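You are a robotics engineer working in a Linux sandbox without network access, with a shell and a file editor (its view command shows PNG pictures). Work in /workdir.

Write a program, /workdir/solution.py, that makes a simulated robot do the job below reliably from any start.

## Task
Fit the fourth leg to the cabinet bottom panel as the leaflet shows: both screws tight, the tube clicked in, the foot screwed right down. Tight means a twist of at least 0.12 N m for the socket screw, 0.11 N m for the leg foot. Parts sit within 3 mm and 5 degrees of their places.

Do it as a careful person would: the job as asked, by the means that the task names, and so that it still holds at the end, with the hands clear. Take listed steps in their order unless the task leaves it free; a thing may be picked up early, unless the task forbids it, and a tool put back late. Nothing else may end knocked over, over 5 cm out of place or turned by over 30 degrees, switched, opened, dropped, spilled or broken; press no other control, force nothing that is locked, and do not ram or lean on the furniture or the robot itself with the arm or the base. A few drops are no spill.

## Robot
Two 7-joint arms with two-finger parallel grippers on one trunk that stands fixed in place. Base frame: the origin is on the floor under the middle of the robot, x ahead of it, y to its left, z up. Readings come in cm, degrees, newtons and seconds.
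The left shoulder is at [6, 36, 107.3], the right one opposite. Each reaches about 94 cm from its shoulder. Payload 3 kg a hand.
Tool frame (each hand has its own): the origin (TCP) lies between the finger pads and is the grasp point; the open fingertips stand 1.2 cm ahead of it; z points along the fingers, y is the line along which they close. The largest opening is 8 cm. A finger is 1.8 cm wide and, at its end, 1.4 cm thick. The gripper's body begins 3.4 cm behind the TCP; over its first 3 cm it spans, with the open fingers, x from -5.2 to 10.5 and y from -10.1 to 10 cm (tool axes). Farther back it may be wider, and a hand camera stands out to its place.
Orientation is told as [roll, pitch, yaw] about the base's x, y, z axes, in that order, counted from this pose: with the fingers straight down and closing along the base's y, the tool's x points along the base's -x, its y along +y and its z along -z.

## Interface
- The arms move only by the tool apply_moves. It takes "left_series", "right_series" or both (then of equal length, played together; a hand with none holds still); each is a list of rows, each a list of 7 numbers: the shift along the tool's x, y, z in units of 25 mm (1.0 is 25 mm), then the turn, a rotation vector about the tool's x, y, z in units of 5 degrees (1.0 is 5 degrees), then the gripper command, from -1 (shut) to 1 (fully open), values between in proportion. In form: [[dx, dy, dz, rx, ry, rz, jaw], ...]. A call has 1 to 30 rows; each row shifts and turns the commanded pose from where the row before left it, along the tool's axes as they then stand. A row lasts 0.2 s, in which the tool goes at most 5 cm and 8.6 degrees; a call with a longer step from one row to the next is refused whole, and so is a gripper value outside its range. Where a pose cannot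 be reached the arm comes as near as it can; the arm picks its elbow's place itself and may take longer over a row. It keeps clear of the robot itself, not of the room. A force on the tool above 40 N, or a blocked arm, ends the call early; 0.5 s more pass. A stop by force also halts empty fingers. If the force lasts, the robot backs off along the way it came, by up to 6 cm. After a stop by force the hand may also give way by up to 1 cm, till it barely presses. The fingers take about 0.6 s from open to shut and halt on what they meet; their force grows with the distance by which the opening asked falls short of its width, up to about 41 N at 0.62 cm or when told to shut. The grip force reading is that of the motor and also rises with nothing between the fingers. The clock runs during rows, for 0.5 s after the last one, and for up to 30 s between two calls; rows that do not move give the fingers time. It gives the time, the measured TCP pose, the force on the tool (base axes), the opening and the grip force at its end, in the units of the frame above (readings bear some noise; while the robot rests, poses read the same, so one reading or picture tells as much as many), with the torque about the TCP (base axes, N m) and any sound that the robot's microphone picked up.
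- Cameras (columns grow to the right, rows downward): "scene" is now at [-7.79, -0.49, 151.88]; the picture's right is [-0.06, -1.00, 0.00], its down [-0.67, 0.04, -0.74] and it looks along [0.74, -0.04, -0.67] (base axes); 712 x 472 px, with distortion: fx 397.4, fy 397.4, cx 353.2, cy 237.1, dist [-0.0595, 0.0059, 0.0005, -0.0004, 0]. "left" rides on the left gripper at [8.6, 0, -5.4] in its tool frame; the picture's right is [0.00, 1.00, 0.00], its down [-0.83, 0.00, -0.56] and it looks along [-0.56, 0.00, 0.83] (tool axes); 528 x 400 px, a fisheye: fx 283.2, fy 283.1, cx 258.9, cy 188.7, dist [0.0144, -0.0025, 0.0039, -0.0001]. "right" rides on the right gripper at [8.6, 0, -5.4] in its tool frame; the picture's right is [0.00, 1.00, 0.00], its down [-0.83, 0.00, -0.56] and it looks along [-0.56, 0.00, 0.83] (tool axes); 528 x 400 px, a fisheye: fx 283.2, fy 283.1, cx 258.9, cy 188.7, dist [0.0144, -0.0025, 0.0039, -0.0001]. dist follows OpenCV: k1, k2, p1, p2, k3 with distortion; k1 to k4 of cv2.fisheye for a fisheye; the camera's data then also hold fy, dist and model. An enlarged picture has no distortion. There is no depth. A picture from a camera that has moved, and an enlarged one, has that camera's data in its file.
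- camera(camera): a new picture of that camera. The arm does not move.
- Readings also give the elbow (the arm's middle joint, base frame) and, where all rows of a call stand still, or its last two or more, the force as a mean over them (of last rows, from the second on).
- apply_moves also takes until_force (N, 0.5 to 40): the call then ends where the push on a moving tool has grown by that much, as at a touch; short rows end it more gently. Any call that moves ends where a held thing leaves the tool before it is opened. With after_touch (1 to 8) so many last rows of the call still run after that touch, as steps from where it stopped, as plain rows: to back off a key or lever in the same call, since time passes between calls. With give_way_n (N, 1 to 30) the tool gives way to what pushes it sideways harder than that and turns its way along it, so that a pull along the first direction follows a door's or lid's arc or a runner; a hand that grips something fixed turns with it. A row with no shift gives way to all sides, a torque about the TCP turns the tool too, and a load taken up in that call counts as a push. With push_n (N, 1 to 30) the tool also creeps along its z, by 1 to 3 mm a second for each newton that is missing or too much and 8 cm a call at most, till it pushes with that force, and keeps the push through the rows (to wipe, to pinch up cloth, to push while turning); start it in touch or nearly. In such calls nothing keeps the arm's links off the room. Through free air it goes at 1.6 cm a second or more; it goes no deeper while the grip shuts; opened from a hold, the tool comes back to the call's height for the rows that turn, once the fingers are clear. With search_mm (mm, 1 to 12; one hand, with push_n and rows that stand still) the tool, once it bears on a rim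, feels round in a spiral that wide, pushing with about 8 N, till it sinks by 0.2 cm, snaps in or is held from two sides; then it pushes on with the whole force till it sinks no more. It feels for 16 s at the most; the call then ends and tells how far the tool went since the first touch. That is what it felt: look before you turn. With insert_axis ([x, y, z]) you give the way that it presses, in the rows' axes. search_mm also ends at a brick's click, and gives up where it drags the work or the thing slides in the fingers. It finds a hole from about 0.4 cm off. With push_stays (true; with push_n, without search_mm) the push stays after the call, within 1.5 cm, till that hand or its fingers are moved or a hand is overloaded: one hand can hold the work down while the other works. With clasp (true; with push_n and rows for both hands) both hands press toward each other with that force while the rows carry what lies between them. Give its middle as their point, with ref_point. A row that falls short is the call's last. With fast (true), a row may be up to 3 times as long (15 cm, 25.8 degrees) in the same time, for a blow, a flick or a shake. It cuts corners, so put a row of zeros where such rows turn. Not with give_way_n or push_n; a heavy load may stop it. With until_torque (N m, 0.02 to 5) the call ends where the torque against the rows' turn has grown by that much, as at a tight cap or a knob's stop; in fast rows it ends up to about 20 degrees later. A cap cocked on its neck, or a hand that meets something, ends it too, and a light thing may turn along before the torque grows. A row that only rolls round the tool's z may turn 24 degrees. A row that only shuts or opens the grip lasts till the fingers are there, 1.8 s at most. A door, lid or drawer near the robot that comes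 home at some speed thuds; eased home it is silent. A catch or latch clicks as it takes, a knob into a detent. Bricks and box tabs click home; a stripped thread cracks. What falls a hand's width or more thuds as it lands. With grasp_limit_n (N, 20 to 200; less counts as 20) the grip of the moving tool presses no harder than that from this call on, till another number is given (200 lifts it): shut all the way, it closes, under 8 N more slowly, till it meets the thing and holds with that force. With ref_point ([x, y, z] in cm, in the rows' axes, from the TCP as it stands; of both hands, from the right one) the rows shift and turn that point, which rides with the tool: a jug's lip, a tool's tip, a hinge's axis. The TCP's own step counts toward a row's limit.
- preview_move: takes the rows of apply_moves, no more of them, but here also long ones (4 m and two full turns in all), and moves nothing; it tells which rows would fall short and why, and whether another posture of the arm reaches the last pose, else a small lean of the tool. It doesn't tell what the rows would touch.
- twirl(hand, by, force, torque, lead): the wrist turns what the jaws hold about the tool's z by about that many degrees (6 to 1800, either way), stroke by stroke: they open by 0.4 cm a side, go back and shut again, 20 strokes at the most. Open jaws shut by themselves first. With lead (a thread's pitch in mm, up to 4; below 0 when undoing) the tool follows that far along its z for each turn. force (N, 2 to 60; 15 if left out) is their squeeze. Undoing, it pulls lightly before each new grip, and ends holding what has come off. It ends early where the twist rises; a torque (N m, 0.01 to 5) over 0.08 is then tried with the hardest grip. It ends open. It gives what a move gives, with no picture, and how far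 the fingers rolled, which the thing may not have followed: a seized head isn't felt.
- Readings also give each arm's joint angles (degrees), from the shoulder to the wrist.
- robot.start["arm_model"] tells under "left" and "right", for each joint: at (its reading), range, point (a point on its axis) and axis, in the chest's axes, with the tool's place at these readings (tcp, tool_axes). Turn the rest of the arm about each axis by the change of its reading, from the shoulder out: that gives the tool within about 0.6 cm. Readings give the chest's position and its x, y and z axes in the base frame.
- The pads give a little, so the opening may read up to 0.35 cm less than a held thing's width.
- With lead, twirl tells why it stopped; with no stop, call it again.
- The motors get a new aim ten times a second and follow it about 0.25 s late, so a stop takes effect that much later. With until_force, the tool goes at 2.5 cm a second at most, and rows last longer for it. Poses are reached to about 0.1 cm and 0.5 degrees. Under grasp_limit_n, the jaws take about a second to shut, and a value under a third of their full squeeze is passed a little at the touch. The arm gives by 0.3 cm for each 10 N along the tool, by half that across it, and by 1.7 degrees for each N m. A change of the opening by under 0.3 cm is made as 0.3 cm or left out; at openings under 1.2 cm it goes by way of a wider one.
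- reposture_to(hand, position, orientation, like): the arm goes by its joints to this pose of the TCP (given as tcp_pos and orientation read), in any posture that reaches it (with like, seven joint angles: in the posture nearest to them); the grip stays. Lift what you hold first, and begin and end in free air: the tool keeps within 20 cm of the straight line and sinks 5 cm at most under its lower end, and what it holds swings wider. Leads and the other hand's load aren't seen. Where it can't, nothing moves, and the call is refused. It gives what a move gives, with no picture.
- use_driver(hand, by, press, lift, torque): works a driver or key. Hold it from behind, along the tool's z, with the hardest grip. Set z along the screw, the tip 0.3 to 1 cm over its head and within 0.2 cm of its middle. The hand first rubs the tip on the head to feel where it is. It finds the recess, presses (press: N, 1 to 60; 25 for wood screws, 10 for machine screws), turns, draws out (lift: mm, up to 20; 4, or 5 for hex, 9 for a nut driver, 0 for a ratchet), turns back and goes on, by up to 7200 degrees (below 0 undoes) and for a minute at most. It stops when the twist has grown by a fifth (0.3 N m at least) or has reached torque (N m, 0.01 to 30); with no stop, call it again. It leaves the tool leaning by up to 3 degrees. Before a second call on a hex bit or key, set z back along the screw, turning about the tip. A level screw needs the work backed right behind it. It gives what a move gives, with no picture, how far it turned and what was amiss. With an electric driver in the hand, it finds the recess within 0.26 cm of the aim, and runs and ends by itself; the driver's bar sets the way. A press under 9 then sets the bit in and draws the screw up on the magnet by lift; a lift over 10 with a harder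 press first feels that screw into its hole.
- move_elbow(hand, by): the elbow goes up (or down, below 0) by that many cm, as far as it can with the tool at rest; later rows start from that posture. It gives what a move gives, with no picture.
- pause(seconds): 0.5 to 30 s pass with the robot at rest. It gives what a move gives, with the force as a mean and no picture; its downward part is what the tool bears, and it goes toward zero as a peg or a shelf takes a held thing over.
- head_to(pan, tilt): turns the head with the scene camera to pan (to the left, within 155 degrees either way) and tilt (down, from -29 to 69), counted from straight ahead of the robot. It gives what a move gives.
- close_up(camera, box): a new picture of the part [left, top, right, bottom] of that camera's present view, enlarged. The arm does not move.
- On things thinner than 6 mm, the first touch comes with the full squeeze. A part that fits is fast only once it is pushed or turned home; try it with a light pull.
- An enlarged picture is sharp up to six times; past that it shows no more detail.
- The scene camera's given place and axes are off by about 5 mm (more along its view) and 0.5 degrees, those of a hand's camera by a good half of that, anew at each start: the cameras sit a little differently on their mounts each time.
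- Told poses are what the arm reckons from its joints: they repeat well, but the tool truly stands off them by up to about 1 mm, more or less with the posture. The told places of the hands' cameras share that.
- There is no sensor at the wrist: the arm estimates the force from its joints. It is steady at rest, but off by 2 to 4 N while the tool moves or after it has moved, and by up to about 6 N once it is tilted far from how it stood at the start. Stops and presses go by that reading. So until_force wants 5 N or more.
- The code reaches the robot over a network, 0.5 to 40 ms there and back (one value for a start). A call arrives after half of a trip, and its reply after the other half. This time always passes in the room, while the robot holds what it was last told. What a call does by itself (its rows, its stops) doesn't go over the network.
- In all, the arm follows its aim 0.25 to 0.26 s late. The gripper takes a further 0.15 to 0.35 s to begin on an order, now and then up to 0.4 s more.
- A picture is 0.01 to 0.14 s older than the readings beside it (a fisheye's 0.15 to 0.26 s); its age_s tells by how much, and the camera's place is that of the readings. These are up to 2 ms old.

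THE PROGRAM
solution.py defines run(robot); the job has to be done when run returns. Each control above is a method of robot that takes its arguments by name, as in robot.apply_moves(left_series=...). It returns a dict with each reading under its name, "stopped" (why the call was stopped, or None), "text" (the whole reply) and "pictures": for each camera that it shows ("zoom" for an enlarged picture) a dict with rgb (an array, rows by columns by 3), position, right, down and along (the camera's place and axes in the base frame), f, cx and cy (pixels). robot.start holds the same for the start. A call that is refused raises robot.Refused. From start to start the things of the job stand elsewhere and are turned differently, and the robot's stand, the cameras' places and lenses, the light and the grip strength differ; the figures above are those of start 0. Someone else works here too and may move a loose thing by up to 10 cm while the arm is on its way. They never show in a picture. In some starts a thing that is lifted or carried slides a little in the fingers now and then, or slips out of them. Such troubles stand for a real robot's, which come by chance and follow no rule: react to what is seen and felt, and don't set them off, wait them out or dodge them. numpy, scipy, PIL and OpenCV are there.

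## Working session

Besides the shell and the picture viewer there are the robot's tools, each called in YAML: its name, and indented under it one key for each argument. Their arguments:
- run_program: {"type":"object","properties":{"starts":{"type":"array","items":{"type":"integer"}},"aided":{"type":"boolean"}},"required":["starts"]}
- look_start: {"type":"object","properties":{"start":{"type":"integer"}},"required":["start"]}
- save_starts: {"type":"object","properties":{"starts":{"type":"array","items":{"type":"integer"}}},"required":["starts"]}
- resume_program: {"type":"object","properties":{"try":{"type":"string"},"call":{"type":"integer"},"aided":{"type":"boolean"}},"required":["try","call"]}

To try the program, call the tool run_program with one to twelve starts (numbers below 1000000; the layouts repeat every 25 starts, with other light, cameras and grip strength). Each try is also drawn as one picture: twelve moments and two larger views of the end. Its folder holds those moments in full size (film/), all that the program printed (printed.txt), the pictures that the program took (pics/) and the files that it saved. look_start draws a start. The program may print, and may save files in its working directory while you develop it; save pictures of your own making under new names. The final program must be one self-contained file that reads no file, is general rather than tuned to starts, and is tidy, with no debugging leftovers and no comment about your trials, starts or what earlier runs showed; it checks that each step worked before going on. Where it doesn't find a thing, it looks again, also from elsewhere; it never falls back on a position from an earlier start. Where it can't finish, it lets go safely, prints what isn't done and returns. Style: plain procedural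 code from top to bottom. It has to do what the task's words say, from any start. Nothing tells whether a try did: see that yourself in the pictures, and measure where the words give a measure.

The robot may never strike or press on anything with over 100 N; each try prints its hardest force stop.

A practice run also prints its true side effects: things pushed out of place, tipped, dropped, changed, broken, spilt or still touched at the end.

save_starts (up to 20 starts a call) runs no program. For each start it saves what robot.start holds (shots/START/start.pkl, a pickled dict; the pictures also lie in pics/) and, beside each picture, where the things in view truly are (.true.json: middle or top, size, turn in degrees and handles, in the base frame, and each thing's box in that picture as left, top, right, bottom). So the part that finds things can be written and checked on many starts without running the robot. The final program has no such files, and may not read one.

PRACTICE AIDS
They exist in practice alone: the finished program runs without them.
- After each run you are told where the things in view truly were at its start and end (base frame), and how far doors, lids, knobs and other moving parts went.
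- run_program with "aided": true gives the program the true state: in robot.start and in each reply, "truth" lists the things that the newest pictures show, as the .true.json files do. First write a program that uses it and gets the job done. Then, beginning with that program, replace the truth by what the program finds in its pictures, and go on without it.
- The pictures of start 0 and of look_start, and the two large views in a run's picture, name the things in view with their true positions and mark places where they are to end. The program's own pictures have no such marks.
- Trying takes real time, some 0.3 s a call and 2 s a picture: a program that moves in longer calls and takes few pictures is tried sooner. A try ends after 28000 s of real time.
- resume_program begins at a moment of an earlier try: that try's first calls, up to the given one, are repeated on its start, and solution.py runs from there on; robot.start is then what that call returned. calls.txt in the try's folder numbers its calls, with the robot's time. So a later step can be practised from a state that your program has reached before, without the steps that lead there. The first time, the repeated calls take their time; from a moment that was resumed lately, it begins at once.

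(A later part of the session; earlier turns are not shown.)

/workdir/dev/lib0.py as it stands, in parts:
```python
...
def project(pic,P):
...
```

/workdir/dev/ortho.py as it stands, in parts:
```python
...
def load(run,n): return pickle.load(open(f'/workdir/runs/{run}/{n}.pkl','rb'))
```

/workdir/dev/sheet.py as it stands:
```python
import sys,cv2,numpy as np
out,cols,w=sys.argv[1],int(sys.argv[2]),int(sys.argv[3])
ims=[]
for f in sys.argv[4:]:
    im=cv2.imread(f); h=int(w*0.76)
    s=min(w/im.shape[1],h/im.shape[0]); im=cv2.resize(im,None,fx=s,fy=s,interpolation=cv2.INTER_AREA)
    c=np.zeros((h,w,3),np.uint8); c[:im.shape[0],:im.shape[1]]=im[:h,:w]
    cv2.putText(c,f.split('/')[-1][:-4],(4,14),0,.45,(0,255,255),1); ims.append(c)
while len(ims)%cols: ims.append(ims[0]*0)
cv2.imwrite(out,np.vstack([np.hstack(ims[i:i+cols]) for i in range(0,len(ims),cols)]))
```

run_program:
  starts: [37,38,39,40,41,42,43,44,45,46,47,48]
  aided: true

```text
start 37: the program ran to its end; ended at 4 s after 5 calls; force stops 0; side effects: none; picture: runs/022_start37/film.png
truly, at the start (base frame, cm): cabinet bottom panel middle [83.4, 22.9, 80.1], turned -99.0 degrees; leg socket middle [64.2, -12.8, 77.8], turned -102.0 degrees; socket screw middle [78.2, -3.7, 77.2], turned 77.0 degrees; socket screw middle [77.0, -8.6, 77.2], turned 77.0 degrees; leg tube middle [79.5, -18.9, 75.7], turned 38.0 degrees; leg foot middle [75.4, -27.3, 76.0], turned -168.0 degrees; cross screwdriver middle [60.8, 31.8, 75.5], turned -80.0 degrees; leg parts block middle [62.9, -18.6, 75.5], turned -102.0 degrees; electric cross screwdriver middle [89.4, -14.0, 89.9], turned -90.0 degrees; way bar (green end pushed in: it drives in; red: o middle [88.9, -14.0, 84.8],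 slid to 0.5 (shut -0.5, open 0.5); screw block middle [77.6, -6.1, 75.5], turned -103.0 degrees; tool block middle [89.5, -14.0, 77.5], turned -90.0 degrees
truly, at the end (base frame, cm): cabinet bottom panel middle [83.4, 22.9, 80.1], turned -99.0 degrees; leg socket middle [64.2, -12.8, 77.8], turned -102.0 degrees; socket screw middle [78.2, -3.7, 77.2], turned 77.0 degrees; socket screw middle [77.0, -8.6, 77.2], turned 77.0 degrees; leg tube middle [79.5, -18.9, 75.7], turned 38.0 degrees; leg foot middle [75.4, -27.3, 76.0], turned -168.0 degrees; cross screwdriver middle [60.8, 31.8, 75.5], turned -80.0 degrees
truly, parts that move: way bar (green end pushed in: it drives in; red: o slides from -5 (shut) to 5 (open) mm: 5 at the start, 5 to 5 on the way, 5 at the end

start 38: the program ran to its end; ended at 4 s after 5 calls; force stops 0; side effects: none; picture: runs/022_start38/film.png
truly, at the start (base frame, cm): cabinet bottom panel middle [83.9, 24.2, 80.1], turned -80.0 degrees; leg socket middle [64.3, -4.6, 77.8], turned -100.0 degrees; socket screw middle [76.7, -1.3, 77.2], turned 78.0 degrees; socket screw middle [75.6, -6.2, 77.2], turned 78.0 degrees; leg tube middle [79.1, -28.4, 75.7], turned 25.0 degrees; leg foot middle [58.0, -13.0, 76.1], turned -63.0 degrees; leg parts block middle [63.2, -10.5, 75.5], turned -100.0 degrees; cross screwdriver middle [62.1, 19.7, 75.5], turned -94.0 degrees; screw block middle [76.1, -3.7, 75.5], turned -102.0 degrees; electric cross screwdriver middle [89.4, -14.0, 89.9], turned -90.0 degrees; way bar (green end pushed in: it drives in; red: o middle [88.9, -14.0, 84.8], slid to 0.5 (shut -0.5, open 0.5); electric cross screwdriver shaft middle [89.5, -14.0, 79.5], turned to 0.0 degrees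 (shut 0.0, open 360.0); tool block middle [89.5, -14.0, 77.5], turned -90.0 degrees
truly, at the end (base frame, cm): cabinet bottom panel middle [83.9, 24.2, 80.1], turned -80.0 degrees; leg socket middle [64.3, -4.6, 77.8], turned -100.0 degrees; socket screw middle [76.7, -1.3, 77.2], turned 78.0 degrees; socket screw middle [75.6, -6.2, 77.2], turned 78.0 degrees; leg tube middle [79.1, -28.4, 75.7], turned 25.0 degrees; leg foot middle [58.0, -13.0, 76.1], turned -63.0 degrees
truly, parts that move: way bar (green end pushed in: it drives in; red: o slides from -5 (shut) to 5 (open) mm: 5 at the start, 5 to 5 on the way, 5 at the end; electric cross screwdriver shaft turns from 0 (shut) to 360 (open) degrees: 0 at the start, 0 to 0 on the way, 0 at the end

start 39: the program ran to its end; ended at 4 s after 5 calls; force stops 0; side effects: none; picture: runs/022_start39/film.png
truly, at the start (base frame, cm): cabinet bottom panel middle [83.7, 18.2, 80.1], turned -86.0 degrees; leg socket middle [62.0, -12.5, 77.8], turned -69.0 degrees; socket screw middle [78.3, -7.1, 77.2], turned 81.0 degrees; socket screw middle [77.4, -12.0, 77.2], turned 81.0 degrees; leg tube middle [76.6, -23.5, 75.7], turned -143.0 degrees; leg foot middle [64.1, -32.0, 76.0], turned 17.0 degrees; leg parts block middle [64.1, -18.1, 75.5], turned -69.0 degrees; cross screwdriver middle [60.9, 20.4, 75.5], turned -86.0 degrees; electric cross screwdriver middle [89.4, -14.0, 89.9], turned -90.0 degrees; screw block middle [77.9, -9.6, 75.5], turned -99.0 degrees; way bar (green end pushed in: it drives in; red: o middle [88.9, -14.0, 84.8], slid to 0.5 (shut -0.5, open 0.5); electric cross screwdriver shaft middle [89.5, -14.0, 79.5], turned to 0.0 degrees (shut 0.0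, open 360.0); tool block middle [89.5, -14.0, 77.5], turned -90.0 degrees
truly, at the end (base frame, cm): cabinet bottom panel middle [83.7, 18.2, 80.1], turned -86.0 degrees; leg socket middle [62.0, -12.5, 77.8], turned -69.0 degrees; socket screw middle [78.3, -7.1, 77.2], turned 81.0 degrees; socket screw middle [77.4, -12.0, 77.2], turned 81.0 degrees; leg tube middle [76.6, -23.5, 75.7], turned -143.0 degrees; leg foot middle [64.1, -32.0, 76.0], turned 17.0 degrees
truly, parts that move: way bar (green end pushed in: it drives in; red: o slides from -5 (shut) to 5 (open) mm: 5 at the start, 5 to 5 on the way, 5 at the end; electric cross screwdriver shaft turns from 0 (shut) to 360 (open) degrees: 0 at the start, 0 to 0 on the way, 0 at the end

start 40: the program ran to its end; ended at 5 s after 5 calls; force stops 0; side effects: none; picture: runs/022_start40/film.png
truly, at the start (base frame, cm): cabinet bottom panel middle [82.0, 24.9, 80.1], turned 91.0 degrees; leg socket middle [68.9, -6.3, 77.8], turned -94.0 degrees; socket screw middle [79.7, -2.5, 77.2], turned 78.0 degrees; socket screw middle [78.7, -7.4, 77.2], turned 78.0 degrees; leg tube middle [80.7, -15.9, 77.7], turned 59.0 degrees; leg foot middle [72.9, -19.9, 75.8], turned -156.0 degrees; cross screwdriver middle [59.1, 30.1, 75.5], turned -92.0 degrees; leg parts block middle [68.4, -12.3, 75.5], turned -94.0 degrees; electric cross screwdriver middle [89.4, -14.0, 89.9], turned -90.0 degrees; way bar (green end pushed in: it drives in; red: o middle [88.9, -14.0, 84.8], slid to 0.5 (shut -0.5, open 0.5); screw block middle [79.2, -4.9, 75.5], turned -102.0 degrees; electric cross screwdriver shaft middle [89.5, -14.0, 79.5], turned to 0.0 degrees (shut 0.0, open 360.0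); tool block middle [89.5, -14.0, 77.5], turned -90.0 degrees
truly, at the end (base frame, cm): cabinet bottom panel middle [82.0, 24.9, 80.1], turned 91.0 degrees; leg socket middle [68.9, -6.3, 77.8], turned -94.0 degrees; socket screw middle [79.7, -2.5, 77.2], turned 78.0 degrees; socket screw middle [78.7, -7.4, 77.2], turned 78.0 degrees; leg tube middle [80.7, -15.9, 77.7], turned 59.0 degrees; leg foot middle [72.9, -19.9, 75.8], turned -156.0 degrees; cross screwdriver middle [59.1, 30.1, 75.5], turned -92.0 degrees
truly, parts that move: way bar (green end pushed in: it drives in; red: o slides from -5 (shut) to 5 (open) mm: 5 at the start, 5 to 5 on the way, 5 at the end; electric cross screwdriver shaft turns from 0 (shut) to 360 (open) degrees: 0 at the start, 0 to 0 on the way, 0 at the end

start 41: the program ran to its end; ended at 4 s after 5 calls; force stops 0; side effects: none; picture: runs/022_start41/film.png
truly, at the start (base frame, cm): cabinet bottom panel middle [84.4, 19.3, 80.1], turned 99.0 degrees; leg socket middle [64.8, -12.1, 77.8], turned -100.0 degrees; socket screw middle [80.6, -7.3, 77.2], turned 116.0 degrees; socket screw middle [82.8, -11.8, 77.2], turned 116.0 degrees; leg tube middle [80.5, -41.6, 75.7], turned 145.0 degrees; leg foot middle [69.4, -42.4, 76.0], turned 93.0 degrees; electric cross screwdriver middle [89.4, -24.0, 89.9], turned -90.0 degrees; leg parts block middle [63.8, -18.1, 75.5], turned -100.0 degrees; cross screwdriver middle [61.8, 9.4, 75.5], turned -91.0 degrees; way bar (green end pushed in: it drives in; red: o middle [88.9, -24.0, 84.8], slid to 0.5 (shut -0.5, open 0.5); electric cross screwdriver shaft middle [89.5, -24.0, 79.5], turned to 0.0 degrees (shut 0.0, open 360.0); screw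 block middle [81.7, -9.6, 75.5], turned -64.0 degrees; tool block middle [89.5, -24.0, 77.5], turned -90.0 degrees
truly, at the end (base frame, cm): cabinet bottom panel middle [84.4, 19.3, 80.1], turned 99.0 degrees; leg socket middle [64.8, -12.1, 77.8], turned -100.0 degrees; socket screw middle [80.6, -7.3, 77.2], turned 116.0 degrees; socket screw middle [82.8, -11.8, 77.2], turned 116.0 degrees; leg tube middle [80.5, -41.6, 75.7], turned 145.0 degrees; leg foot middle [69.4, -42.4, 76.0], turned 93.0 degrees
truly, parts that move: way bar (green end pushed in: it drives in; red: o slides from -5 (shut) to 5 (open) mm: 5 at the start, 5 to 5 on the way, 5 at the end; electric cross screwdriver shaft turns from 0 (shut) to 360 (open) degrees: 0 at the start, 0 to 0 on the way, 0 at the end

start 42: the program ran to its end; ended at 4 s after 5 calls; force stops 0; side effects: none; picture: runs/022_start42/film.png
truly, at the start (base frame, cm): cabinet bottom panel middle [82.1, 17.4, 80.1], turned -97.0 degrees; leg socket middle [67.6, -19.6, 77.8], turned -103.0 degrees; socket screw middle [79.5, -11.2, 77.2], turned 100.0 degrees; socket screw middle [80.4, -16.2, 77.2], turned 100.0 degrees; leg tube middle [82.6, -31.2, 75.7], turned 169.0 degrees; leg foot middle [64.7, -39.2, 75.8], turned 25.0 degrees; cross screwdriver middle [61.6, 22.0, 75.5], turned -96.0 degrees; leg parts block middle [66.2, -25.5, 75.5], turned -103.0 degrees; screw block middle [79.9, -13.7, 75.5], turned -80.0 degrees; electric cross screwdriver middle [89.4, -19.0, 89.9], turned -90.0 degrees; way bar (green end pushed in: it drives in; red: o middle [88.9, -19.0, 84.8], slid to 0.5 (shut -0.5, open 0.5)
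truly, at the end (base frame, cm): cabinet bottom panel middle [82.1, 17.4, 80.1], turned -97.0 degrees; leg socket middle [67.6, -19.6, 77.8], turned -103.0 degrees; socket screw middle [79.5, -11.2, 77.2], turned 100.0 degrees; socket screw middle [80.4, -16.2, 77.2], turned 100.0 degrees; leg tube middle [82.6, -31.2, 75.7], turned 169.0 degrees; leg foot middle [64.7, -39.2, 75.8], turned 25.0 degrees
truly, parts that move: way bar (green end pushed in: it drives in; red: o slides from -5 (shut) to 5 (open) mm: 5 at the start, 5 to 5 on the way, 5 at the end

start 43: the program ran to its end; ended at 4 s after 5 calls; force stops 0; side effects: none; picture: runs/022_start43/film.png
truly, at the start (base frame, cm): cabinet bottom panel middle [84.0, 18.5, 80.1], turned -100.0 degrees; leg socket middle [62.2, -9.7, 77.8], turned -80.0 degrees; socket screw middle [74.6, -6.6, 77.2], turned 91.0 degrees; socket screw middle [74.7, -11.6, 77.2], turned 91.0 degrees; leg tube middle [72.5, -26.3, 75.7], turned -129.0 degrees; leg foot middle [66.2, -29.1, 76.0], turned 83.0 degrees; leg parts block middle [63.2, -15.6, 75.5], turned -80.0 degrees; cross screwdriver middle [60.2, 20.6, 75.5], turned -87.0 degrees; electric cross screwdriver middle [89.4, -19.0, 89.9], turned -90.0 degrees; screw block middle [74.6, -9.1, 75.5], turned -89.0 degrees; way bar (green end pushed in: it drives in; red: o middle [88.9, -19.0, 84.8], slid to 0.5 (shut -0.5, open 0.5); electric cross screwdriver shaft middle [89.5, -19.0, 79.5], turned to 0.0 degrees (shut 0.0, open 360.0); tool block middle [89.5, -19.0, 77.5], turned -90.0 degrees
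truly, at the end (base frame, cm): cabinet bottom panel middle [84.0, 18.5, 80.1], turned -100.0 degrees; leg socket middle [62.2, -9.7, 77.8], turned -80.0 degrees; socket screw middle [74.6, -6.6, 77.2], turned 91.0 degrees; socket screw middle [74.7, -11.6, 77.2], turned 91.0 degrees; leg tube middle [72.5, -26.3, 75.7], turned -129.0 degrees; leg foot middle [66.2, -29.1, 76.0], turned 83.0 degrees
truly, parts that move: way bar (green end pushed in: it drives in; red: o slides from -5 (shut) to 5 (open) mm: 5 at the start, 5 to 5 on the way, 5 at the end; electric cross screwdriver shaft turns from 0 (shut) to 360 (open) degrees: 0 at the start, 0 to 0 on the way, 0 at the end

start 44: the program ran to its end; ended at 4 s after 5 calls; force stops 0; side effects: none; picture: runs/022_start44/film.png
truly, at the start (base frame, cm): cabinet bottom panel middle [83.3, 22.6, 80.1], turned 80.0 degrees; leg socket middle [69.0, -11.0, 77.8], turned -90.0 degrees; socket screw middle [78.2, -3.1, 77.2], turned 83.0 degrees; socket screw middle [77.6, -8.1, 77.2], turned 83.0 degrees; leg tube middle [79.9, -16.1, 75.7], turned -30.0 degrees; leg foot middle [61.0, -28.4, 76.0], turned -122.0 degrees; cross screwdriver middle [62.3, 36.3, 75.5], turned -92.0 degrees; electric cross screwdriver middle [89.4, -14.0, 89.9], turned -90.0 degrees; leg parts block middle [69.0, -17.0, 75.5], turned -90.0 degrees; way bar (green end pushed in: it drives in; red: o middle [88.9, -14.0, 84.8], slid to 0.5 (shut -0.5, open 0.5); screw block middle [77.9, -5.6, 75.5], turned -97.0 degrees; electric cross screwdriver shaft middle [89.5, -14.0, 79.5], turned to 0.0 degrees (shut 0.0, open 360.0); tool block middle [89.5, -14.0, 77.5], turned -90.0 degrees
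truly, at the end (base frame, cm): cabinet bottom panel middle [83.3, 22.6, 80.1], turned 80.0 degrees; leg socket middle [69.0, -11.0, 77.8], turned -90.0 degrees; socket screw middle [78.2, -3.1, 77.2], turned 83.0 degrees; socket screw middle [77.6, -8.1, 77.2], turned 83.0 degrees; leg tube middle [79.9, -16.1, 75.7], turned -30.0 degrees; leg foot middle [61.0, -28.4, 76.0], turned -122.0 degrees; cross screwdriver middle [62.3, 36.3, 75.5], turned -92.0 degrees
truly, parts that move: way bar (green end pushed in: it drives in; red: o slides from -5 (shut) to 5 (open) mm: 5 at the start, 5 to 5 on the way, 5 at the end; electric cross screwdriver shaft turns from 0 (shut) to 360 (open) degrees: 0 at the start, 0 to 0 on the way, 0 at the end

start 45: the program ran to its end; ended at 3 s after 5 calls; force stops 0; side effects: none; picture: runs/022_start45/film.png
truly, at the start (base frame, cm): cabinet bottom panel middle [83.9, 28.4, 80.1], turned -93.0 degrees; leg socket middle [65.1, -3.1, 77.8], turned -94.0 degrees; socket screw middle [78.5, 3.8, 77.2], turned 86.0 degrees; socket screw middle [78.2, -1.2, 77.2], turned 86.0 degrees; leg tube middle [79.5, -10.3, 75.7], turned 23.0 degrees; leg foot middle [58.3, -21.0, 75.8], turned 85.0 degrees; cross screwdriver middle [60.4, 33.1, 75.5], turned -90.0 degrees; leg parts block middle [64.7, -9.1, 75.5], turned -94.0 degrees; electric cross screwdriver middle [89.4, -4.0, 89.9], turned -90.0 degrees; way bar (green end pushed in: it drives in; red: o middle [88.9, -4.0, 84.8], slid to 0.5 (shut -0.5, open 0.5); screw block middle [78.4, 1.3, 75.5], turned -94.0 degrees; electric cross screwdriver shaft middle [89.5, -4.0, 79.5], turned to 0.0 degrees (shut 0.0, open 360.0); tool block middle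 [89.5, -4.0, 77.5], turned -90.0 degrees
truly, at the end (base frame, cm): cabinet bottom panel middle [83.9, 28.4, 80.1], turned -93.0 degrees; leg socket middle [65.1, -3.1, 77.8], turned -94.0 degrees; socket screw middle [78.5, 3.8, 77.2], turned 86.0 degrees; socket screw middle [78.2, -1.2, 77.2], turned 86.0 degrees; leg tube middle [79.5, -10.3, 75.7], turned 23.0 degrees; leg foot middle [58.3, -21.0, 75.8], turned 85.0 degrees; cross screwdriver middle [60.4, 33.1, 75.5], turned -90.0 degrees
truly, parts that move: way bar (green end pushed in: it drives in; red: o slides from -5 (shut) to 5 (open) mm: 5 at the start, 5 to 5 on the way, 5 at the end; electric cross screwdriver shaft turns from 0 (shut) to 360 (open) degrees: 0 at the start, 0 to 0 on the way, 0 at the end

start 46: the program ran to its end; ended at 4 s after 5 calls; force stops 0; side effects: none; picture: runs/022_start46/film.png
truly, at the start (base frame, cm): cabinet bottom panel middle [84.1, 30.2, 80.1], turned -90.0 degrees; leg socket middle [67.9, -5.7, 77.8], turned -87.0 degrees; socket screw middle [81.1, 6.1, 77.2], turned 70.0 degrees; socket screw middle [79.4, 1.4, 77.2], turned 70.0 degrees; leg tube middle [80.1, -15.7, 75.7], turned -63.0 degrees; leg foot middle [62.0, -18.1, 75.9], turned -64.0 degrees; leg parts block middle [68.2, -11.7, 75.5], turned -87.0 degrees; electric cross screwdriver middle [89.4, -9.0, 89.9], turned -90.0 degrees; way bar (green end pushed in: it drives in; red: o middle [88.9, -9.0, 84.8], slid to 0.5 (shut -0.5, open 0.5); electric cross screwdriver shaft middle [89.5, -9.0, 79.5], turned to 0.0 degrees (shut 0.0, open 360.0); tool block middle [89.5, -9.0, 77.5], turned -90.0 degrees; screw block middle [80.2, 3.7, 75.5], turned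 -110.0 degrees; cross screwdriver middle [62.9, 41.1, 75.5], turned -100.0 degrees
truly, at the end (base frame, cm): cabinet bottom panel middle [84.1, 30.2, 80.1], turned -90.0 degrees; leg socket middle [67.9, -5.7, 77.8], turned -87.0 degrees; socket screw middle [81.1, 6.1, 77.2], turned 70.0 degrees; socket screw middle [79.4, 1.4, 77.2], turned 70.0 degrees; leg tube middle [80.1, -15.7, 75.7], turned -63.0 degrees; leg foot middle [62.0, -18.1, 75.9], turned -64.0 degrees; cross screwdriver middle [62.9, 41.1, 75.5], turned -100.0 degrees
truly, parts that move: way bar (green end pushed in: it drives in; red: o slides from -5 (shut) to 5 (open) mm: 5 at the start, 5 to 5 on the way, 5 at the end; electric cross screwdriver shaft turns from 0 (shut) to 360 (open) degrees: 0 at the start, 0 to 0 on the way, 0 at the end

start 47: the program ran to its end; ended at 4 s after 5 calls; force stops 0; side effects: none; picture: runs/022_start47/film.png
truly, at the start (base frame, cm): cabinet bottom panel middle [83.5, 24.1, 80.1], turned -95.0 degrees; leg socket middle [70.0, -8.4, 77.8], turned -95.0 degrees; socket screw middle [78.3, -11.4, 77.2], turned 87.0 degrees; socket screw middle [78.1, -16.4, 77.2], turned 87.0 degrees; leg tube middle [77.2, -32.1, 75.7], turned -21.0 degrees; leg foot middle [60.1, -21.8, 76.0], turned -133.0 degrees; cross screwdriver middle [60.5, 27.8, 75.5], turned -98.0 degrees; leg parts block middle [69.6, -14.4, 75.5], turned -95.0 degrees; screw block middle [78.2, -13.9, 75.5], turned -93.0 degrees; electric cross screwdriver middle [89.4, -14.0, 89.9], turned -90.0 degrees
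truly, at the end (base frame, cm): cabinet bottom panel middle [83.5, 24.1, 80.1], turned -95.0 degrees; leg socket middle [70.0, -8.4, 77.8], turned -95.0 degrees; socket screw middle [78.3, -11.4, 77.2], turned 87.0 degrees; socket screw middle [78.1, -16.4, 77.2], turned 87.0 degrees; leg tube middle [77.2, -32.1, 75.7], turned -21.0 degrees; leg foot middle [60.1, -21.8, 76.0], turned -133.0 degrees; cross screwdriver middle [60.5, 27.8, 75.5], turned -98.0 degrees

start 48: the program ran to its end; ended at 3 s after 5 calls; force stops 0; side effects: none; picture: runs/022_start48/film.png
truly, at the start (base frame, cm): cabinet bottom panel middle [82.0, 18.2, 80.1], turned -85.0 degrees; leg socket middle [69.0, -16.0, 77.8], turned -90.0 degrees; socket screw middle [76.8, -7.4, 77.2], turned 107.0 degrees; socket screw middle [78.3, -12.2, 77.2], turned 107.0 degrees; leg tube middle [78.8, -24.5, 75.7], turned -146.0 degrees; leg foot middle [60.7, -30.3, 76.0], turned -143.0 degrees; cross screwdriver middle [60.1, 28.7, 75.5], turned -95.0 degrees
truly, at the end (base frame, cm): cabinet bottom panel middle [82.0, 18.2, 80.1], turned -85.0 degrees; leg socket middle [69.0, -16.0, 77.8], turned -90.0 degrees; socket screw middle [76.8, -7.4, 77.2], turned 107.0 degrees; socket screw middle [78.3, -12.2, 77.2], turned 107.0 degrees; leg tube middle [78.8, -24.5, 75.7], turned -146.0 degrees; leg foot middle [60.7, -30.3, 76.0], turned -143.0 degrees; cross screwdriver middle [60.1, 28.7, 75.5], turned -95.0 degrees
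```

```bash
cd /workdir; python3 - <<'E'
import pickle,cv2,numpy as np,glob
ims=[]
for s in range(25,49):
    f=glob.glob(f'runs/02[12]_start{s}/survey.pkl')[0]
    (pics,tr)=pickle.load(open(f,'rb'))
    im=pics[2]['rgb'][100:420,60:600,::-1].copy(); cv2.putText(im,str(s-25),(5,20),0,.7,(0,255,255),2); ims.append(cv2.resize(im,(405,240)))
cv2.imwrite('my/a.png',np.vstack([np.hstack(ims[i:i+4]) for i in range(0,24,4)]))
print(pics[2].keys(),pics[2]['f'],pics[2]['rgb'].shape)
E
```

```text
dict_keys(['position', 'right', 'down', 'along', 'f', 'cx', 'cy', 'age_s', 'rgb']) 988.2 (475, 712, 3)
```

View /workdir/my/a.png

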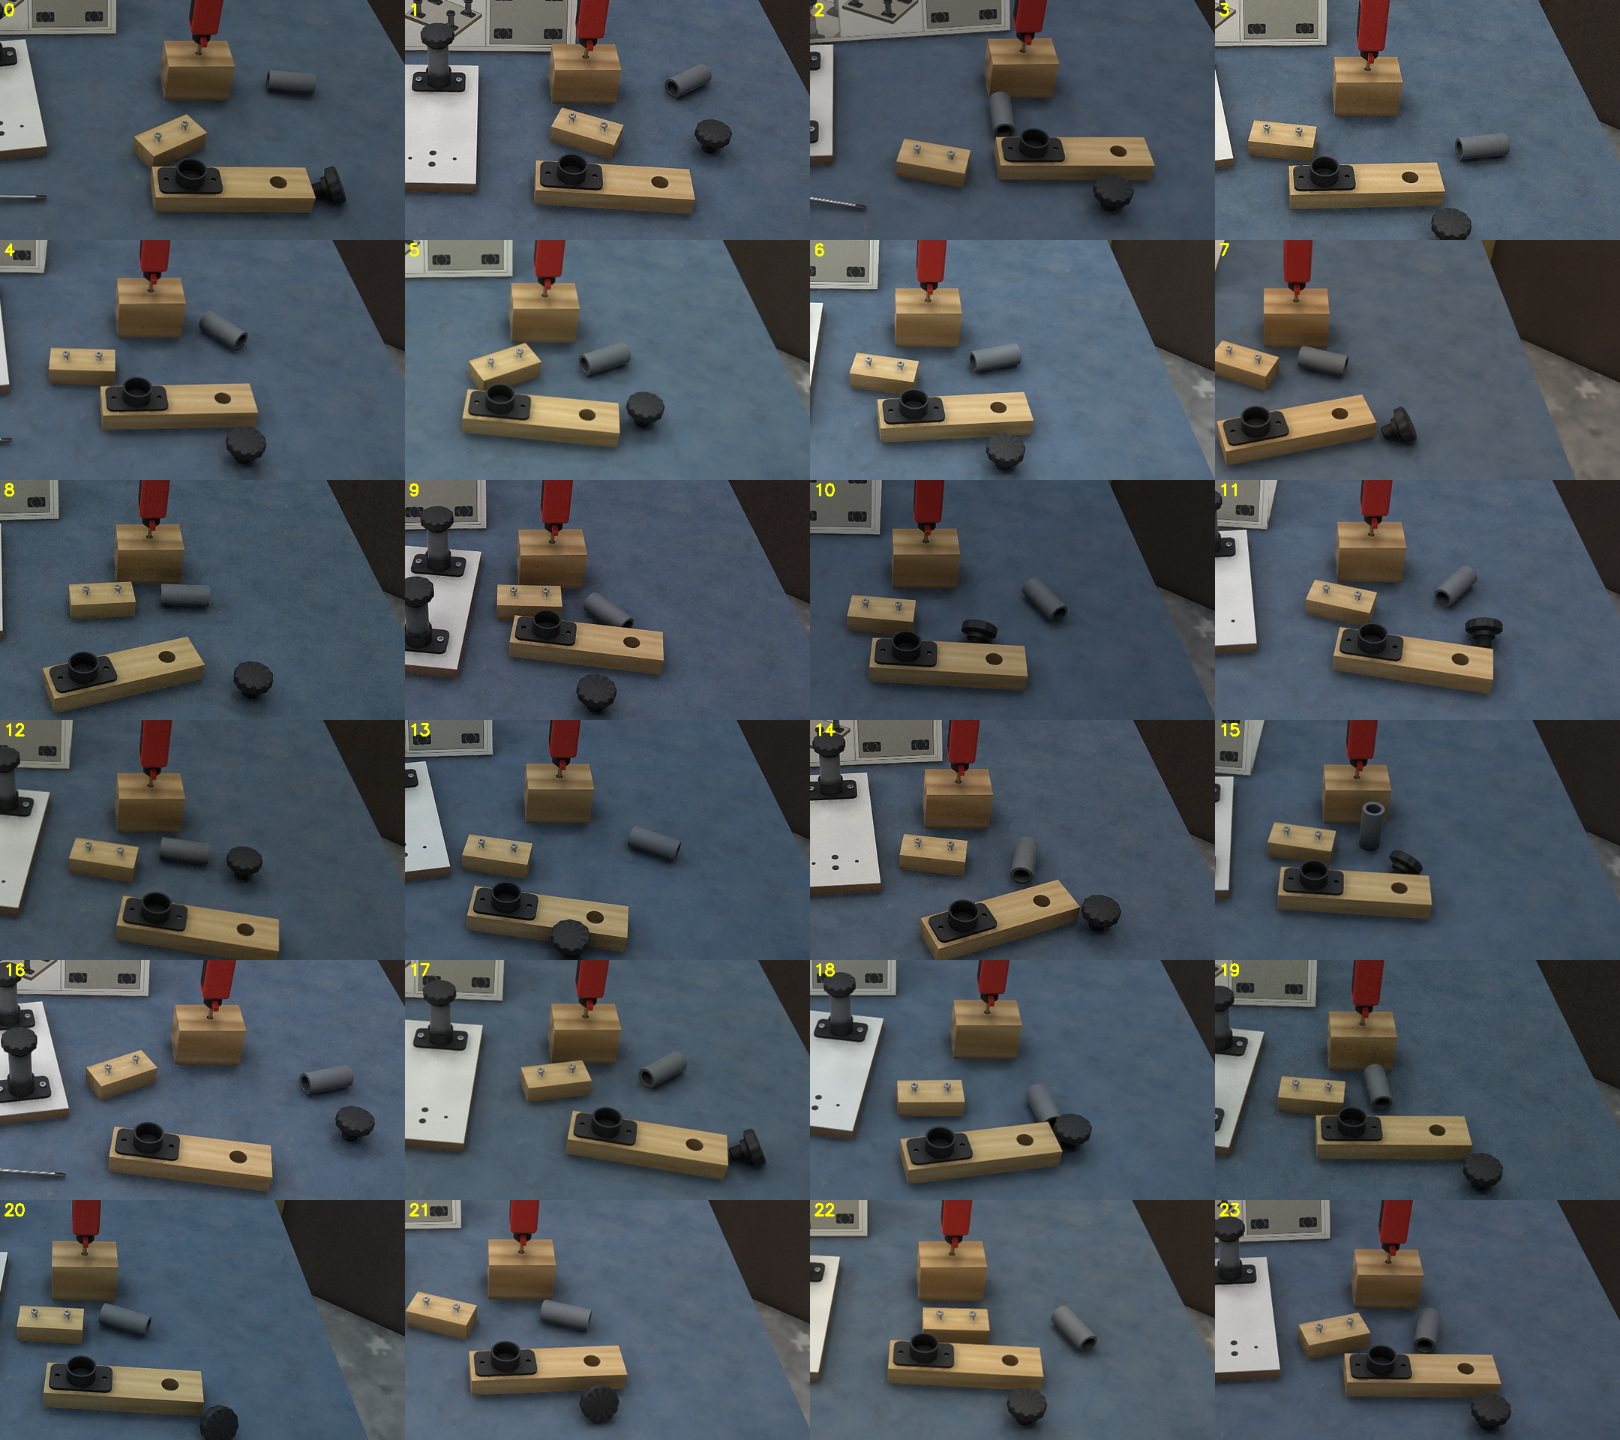

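```bash
cd /workdir; cat > dev/data.py <<'E'
import pickle,glob,json,numpy as np
def survey(s):
    f=glob.glob(f'/workdir/runs/02[12]_start{25+s}/survey.pkl')[0]
    return pickle.load(open(f,'rb'))
def T(tr,name): return [t for t in tr if t['name']==name]
E
python3 - <<'E'
import sys; sys.path.insert(0,'dev')
from lib0 import *; from data import *
np.set_printoptions(precision=2,suppress=True,linewidth=200)
def samp(p,P,r=3):
    u,v=project(p,P)[0].round().astype(int); return np.median(p['rgb'][v-r:v+r+1,u-r:u+r+1].reshape(-1,3),0)
def ft(c): c=np.log(c+4.); return np.array([c.mean(),c[0]-c[2],c[1]-(c[0]+c[2])/2])
rows=[]
for s in range(24):
    pics,tr=survey(s); L,Rr=pics[1:]
    tab=np.median(Rr['rgb'][150:420,100:600].reshape(-1,3),0); t=ft(tab)
    g=lambda n:np.array(T(tr,n)[0]['centre'])
    o=[tab,ft(samp(L,np.r_[g('cabinet bottom panel')[:2],75.9]))-t, ft(samp(Rr,g('leg tube')))-t, ft(samp(Rr,g('leg foot')+[0,0,1.5]))-t]
    if T(tr,'tool block'): o+=[ft(samp(Rr,g('tool block')+[-3.5,0,0]))-t, ft(samp(Rr,g('leg parts block')+[0,0,1.5]))-t,ft(samp(Rr,g('electric cross screwdriver')+[0,0,2]))-t]
    print(s,*o)
print([ (t['name'],t['size']) for t in survey(6)[1]]); print(T(survey(6)[1],'cross screwdriver'),T(survey(7)[1],'leg foot'))
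E
```

```text
0 [67. 81. 92.] [ 0.79  0.32 -0.01] [-0.36  0.2  -0.01] [-0.54  0.13  0.02]
1 [ 76.  89. 104.] [ 0.8   0.32 -0.  ] [-0.04  0.2  -0.  ] [-0.5   0.27 -0.02]
2 [68. 80. 94.] [0.78 0.33 0.  ] [ 0.14  0.23 -0.01] [-0.51  0.29 -0.01]
3 [ 85. 100. 114.] [ 0.76  0.32 -0.  ] [ 0.03 -0.    0.  ] [-0.55  0.27 -0.01]
4 [ 75.  89. 104.] [0.78 0.32 0.01] [-0.75  0.18 -0.  ] [-0.44  0.26  0.  ]
5 [ 87. 106. 119.] [ 0.76  0.31 -0.  ] [-0.29  0.19 -0.01] [-0.53  0.25  0.  ]
6 [ 91. 110. 127.] [ 0.74  0.32 -0.  ] [ 0.07  0.22 -0.01] [-0.45  0.27 -0.02]
7 [ 83.  93. 101.] [ 0.78  0.29 -0.  ] [ 0.15  0.2  -0.02] [-0.76  0.19 -0.01]
8 [66. 81. 93.] [ 0.8   0.32 -0.  ] [-0.01  0.2  -0.02] [-0.45  0.23 -0.  ]
9 [71. 82. 98.] [0.79 0.32 0.01] [ 0.19  0.22 -0.01] [-0.46  0.27 -0.  ]
10 [58. 70. 84.] [0.79 0.33 0.01] [0.2  0.22 0.  ] [-0.46  0.27 -0.02]
11 [ 77.  90. 107.] [0.78 0.33 0.01] [ 0.2   0.22 -0.  ] [-1.66  0.32  0.01]
12 [62. 75. 86.] [0.8  0.33 0.01] [ 0.12  0.22 -0.  ] [-0.56  0.26 -0.  ]
13 [64. 80. 97.] [0.81 0.34 0.01] [-0.13  0.19 -0.  ] [-0.39  0.27 -0.  ]
14 [69. 80. 93.] [0.81 0.32 0.01] [0.16 0.2  0.  ] [-0.52  0.24  0.  ]
15 [66. 81. 95.] [0.8  0.33 0.  ] [-0.66  0.14 -0.  ] [-0.74  0.25 -0.02]
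16 [ 80.  95. 112.] [ 0.79  0.32 -0.01] [-0.05  0.21 -0.01] [-0.5   0.26 -0.  ]
17 [ 74.  89. 101.] [0.77 0.32 0.  ] [-0.05  0.22  0.  ] [-0.52  0.26 -0.01]
18 [ 72.  88. 104.] [0.79 0.33 0.  ] [ 0.18  0.22 -0.  ] [-0.49  0.26 -0.01]
19 [64. 79. 90.] [ 0.8   0.33 -0.  ] [ 0.16  0.22 -0.  ] [-0.52  0.26 -0.01]
20 [ 69.  87. 103.] [ 0.79  0.3  -0.  ] [-0.22  0.17 -0.  ] [-1.07  0.22 -0.01]
21 [ 85.  99. 114.] [ 0.76  0.31 -0.  ] [-0.24  0.22  0.  ] [-0.99  0.26 -0.02]
22 [ 83.  96. 107.] [0.77 0.31 0.  ] [ 0.16  0.23 -0.  ] [-0.48  0.28 -0.  ]
23 [70. 82. 97.] [0.79 0.33 0.01] [-0.02  0.22  0.01] [-0.55  0.27  0.01]
[('cabinet bottom panel', [37.0, 28.0, 12.2]), ('leg socket', [8.8, 4.8, 3.5]), ('socket screw', [1.1, 1.1, 2.1]), ('socket screw', [1.1, 1.1, 2.1]), ('leg tube', [3.4, 3.4, 7.5]), ('leg foot', [5.2, 5.2, 4.1]), ('cross screwdriver', [20.4, 3.4, 3.1])]
[{'name': 'cross screwdriver', 'centre': [60.8, 42.8, 75.5], 'size': [20.4, 3.4, 3.1], 'yaw': -101.0, 'tilt': 0, 'foot_top_z': [74.0, 77.1], 'handles': [[61.9, 48.3, 75.5]]}] [{'name': 'leg foot', 'centre': [65.7, -18.0, 75.8], 'size': [5.2, 5.2, 4.1], 'yaw': 180.0, 'tilt': 60, 'foot_top_z': [72.2, 79.4]}]
```

```bash
cd /workdir; mkdir -p src; python3 dev/sheet.py my/a.png 3 528 runs/009_start2/pics/0{05,15,16,20,21,29}_zoom.png $(ls runs/01[2-5]_start6/pics/*zoom.png | tail -n 9); ls runs/01[1-5]_start6/pics/ | grep zoom.png | tr '\n' ' '
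```

```text
056_zoom.png 059_zoom.png 064_zoom.png 067_zoom.png 072_zoom.png 075_zoom.png 080_zoom.png 083_zoom.png 059_zoom.png 062_zoom.png 064_zoom.png 069_zoom.png 071_zoom.png 073_zoom.png 043_zoom.png 048_zoom.png 050_zoom.png 054_zoom.png 063_zoom.png 068_zoom.png 070_zoom.png 074_zoom.png 100_zoom.png 103_zoom.png 
```

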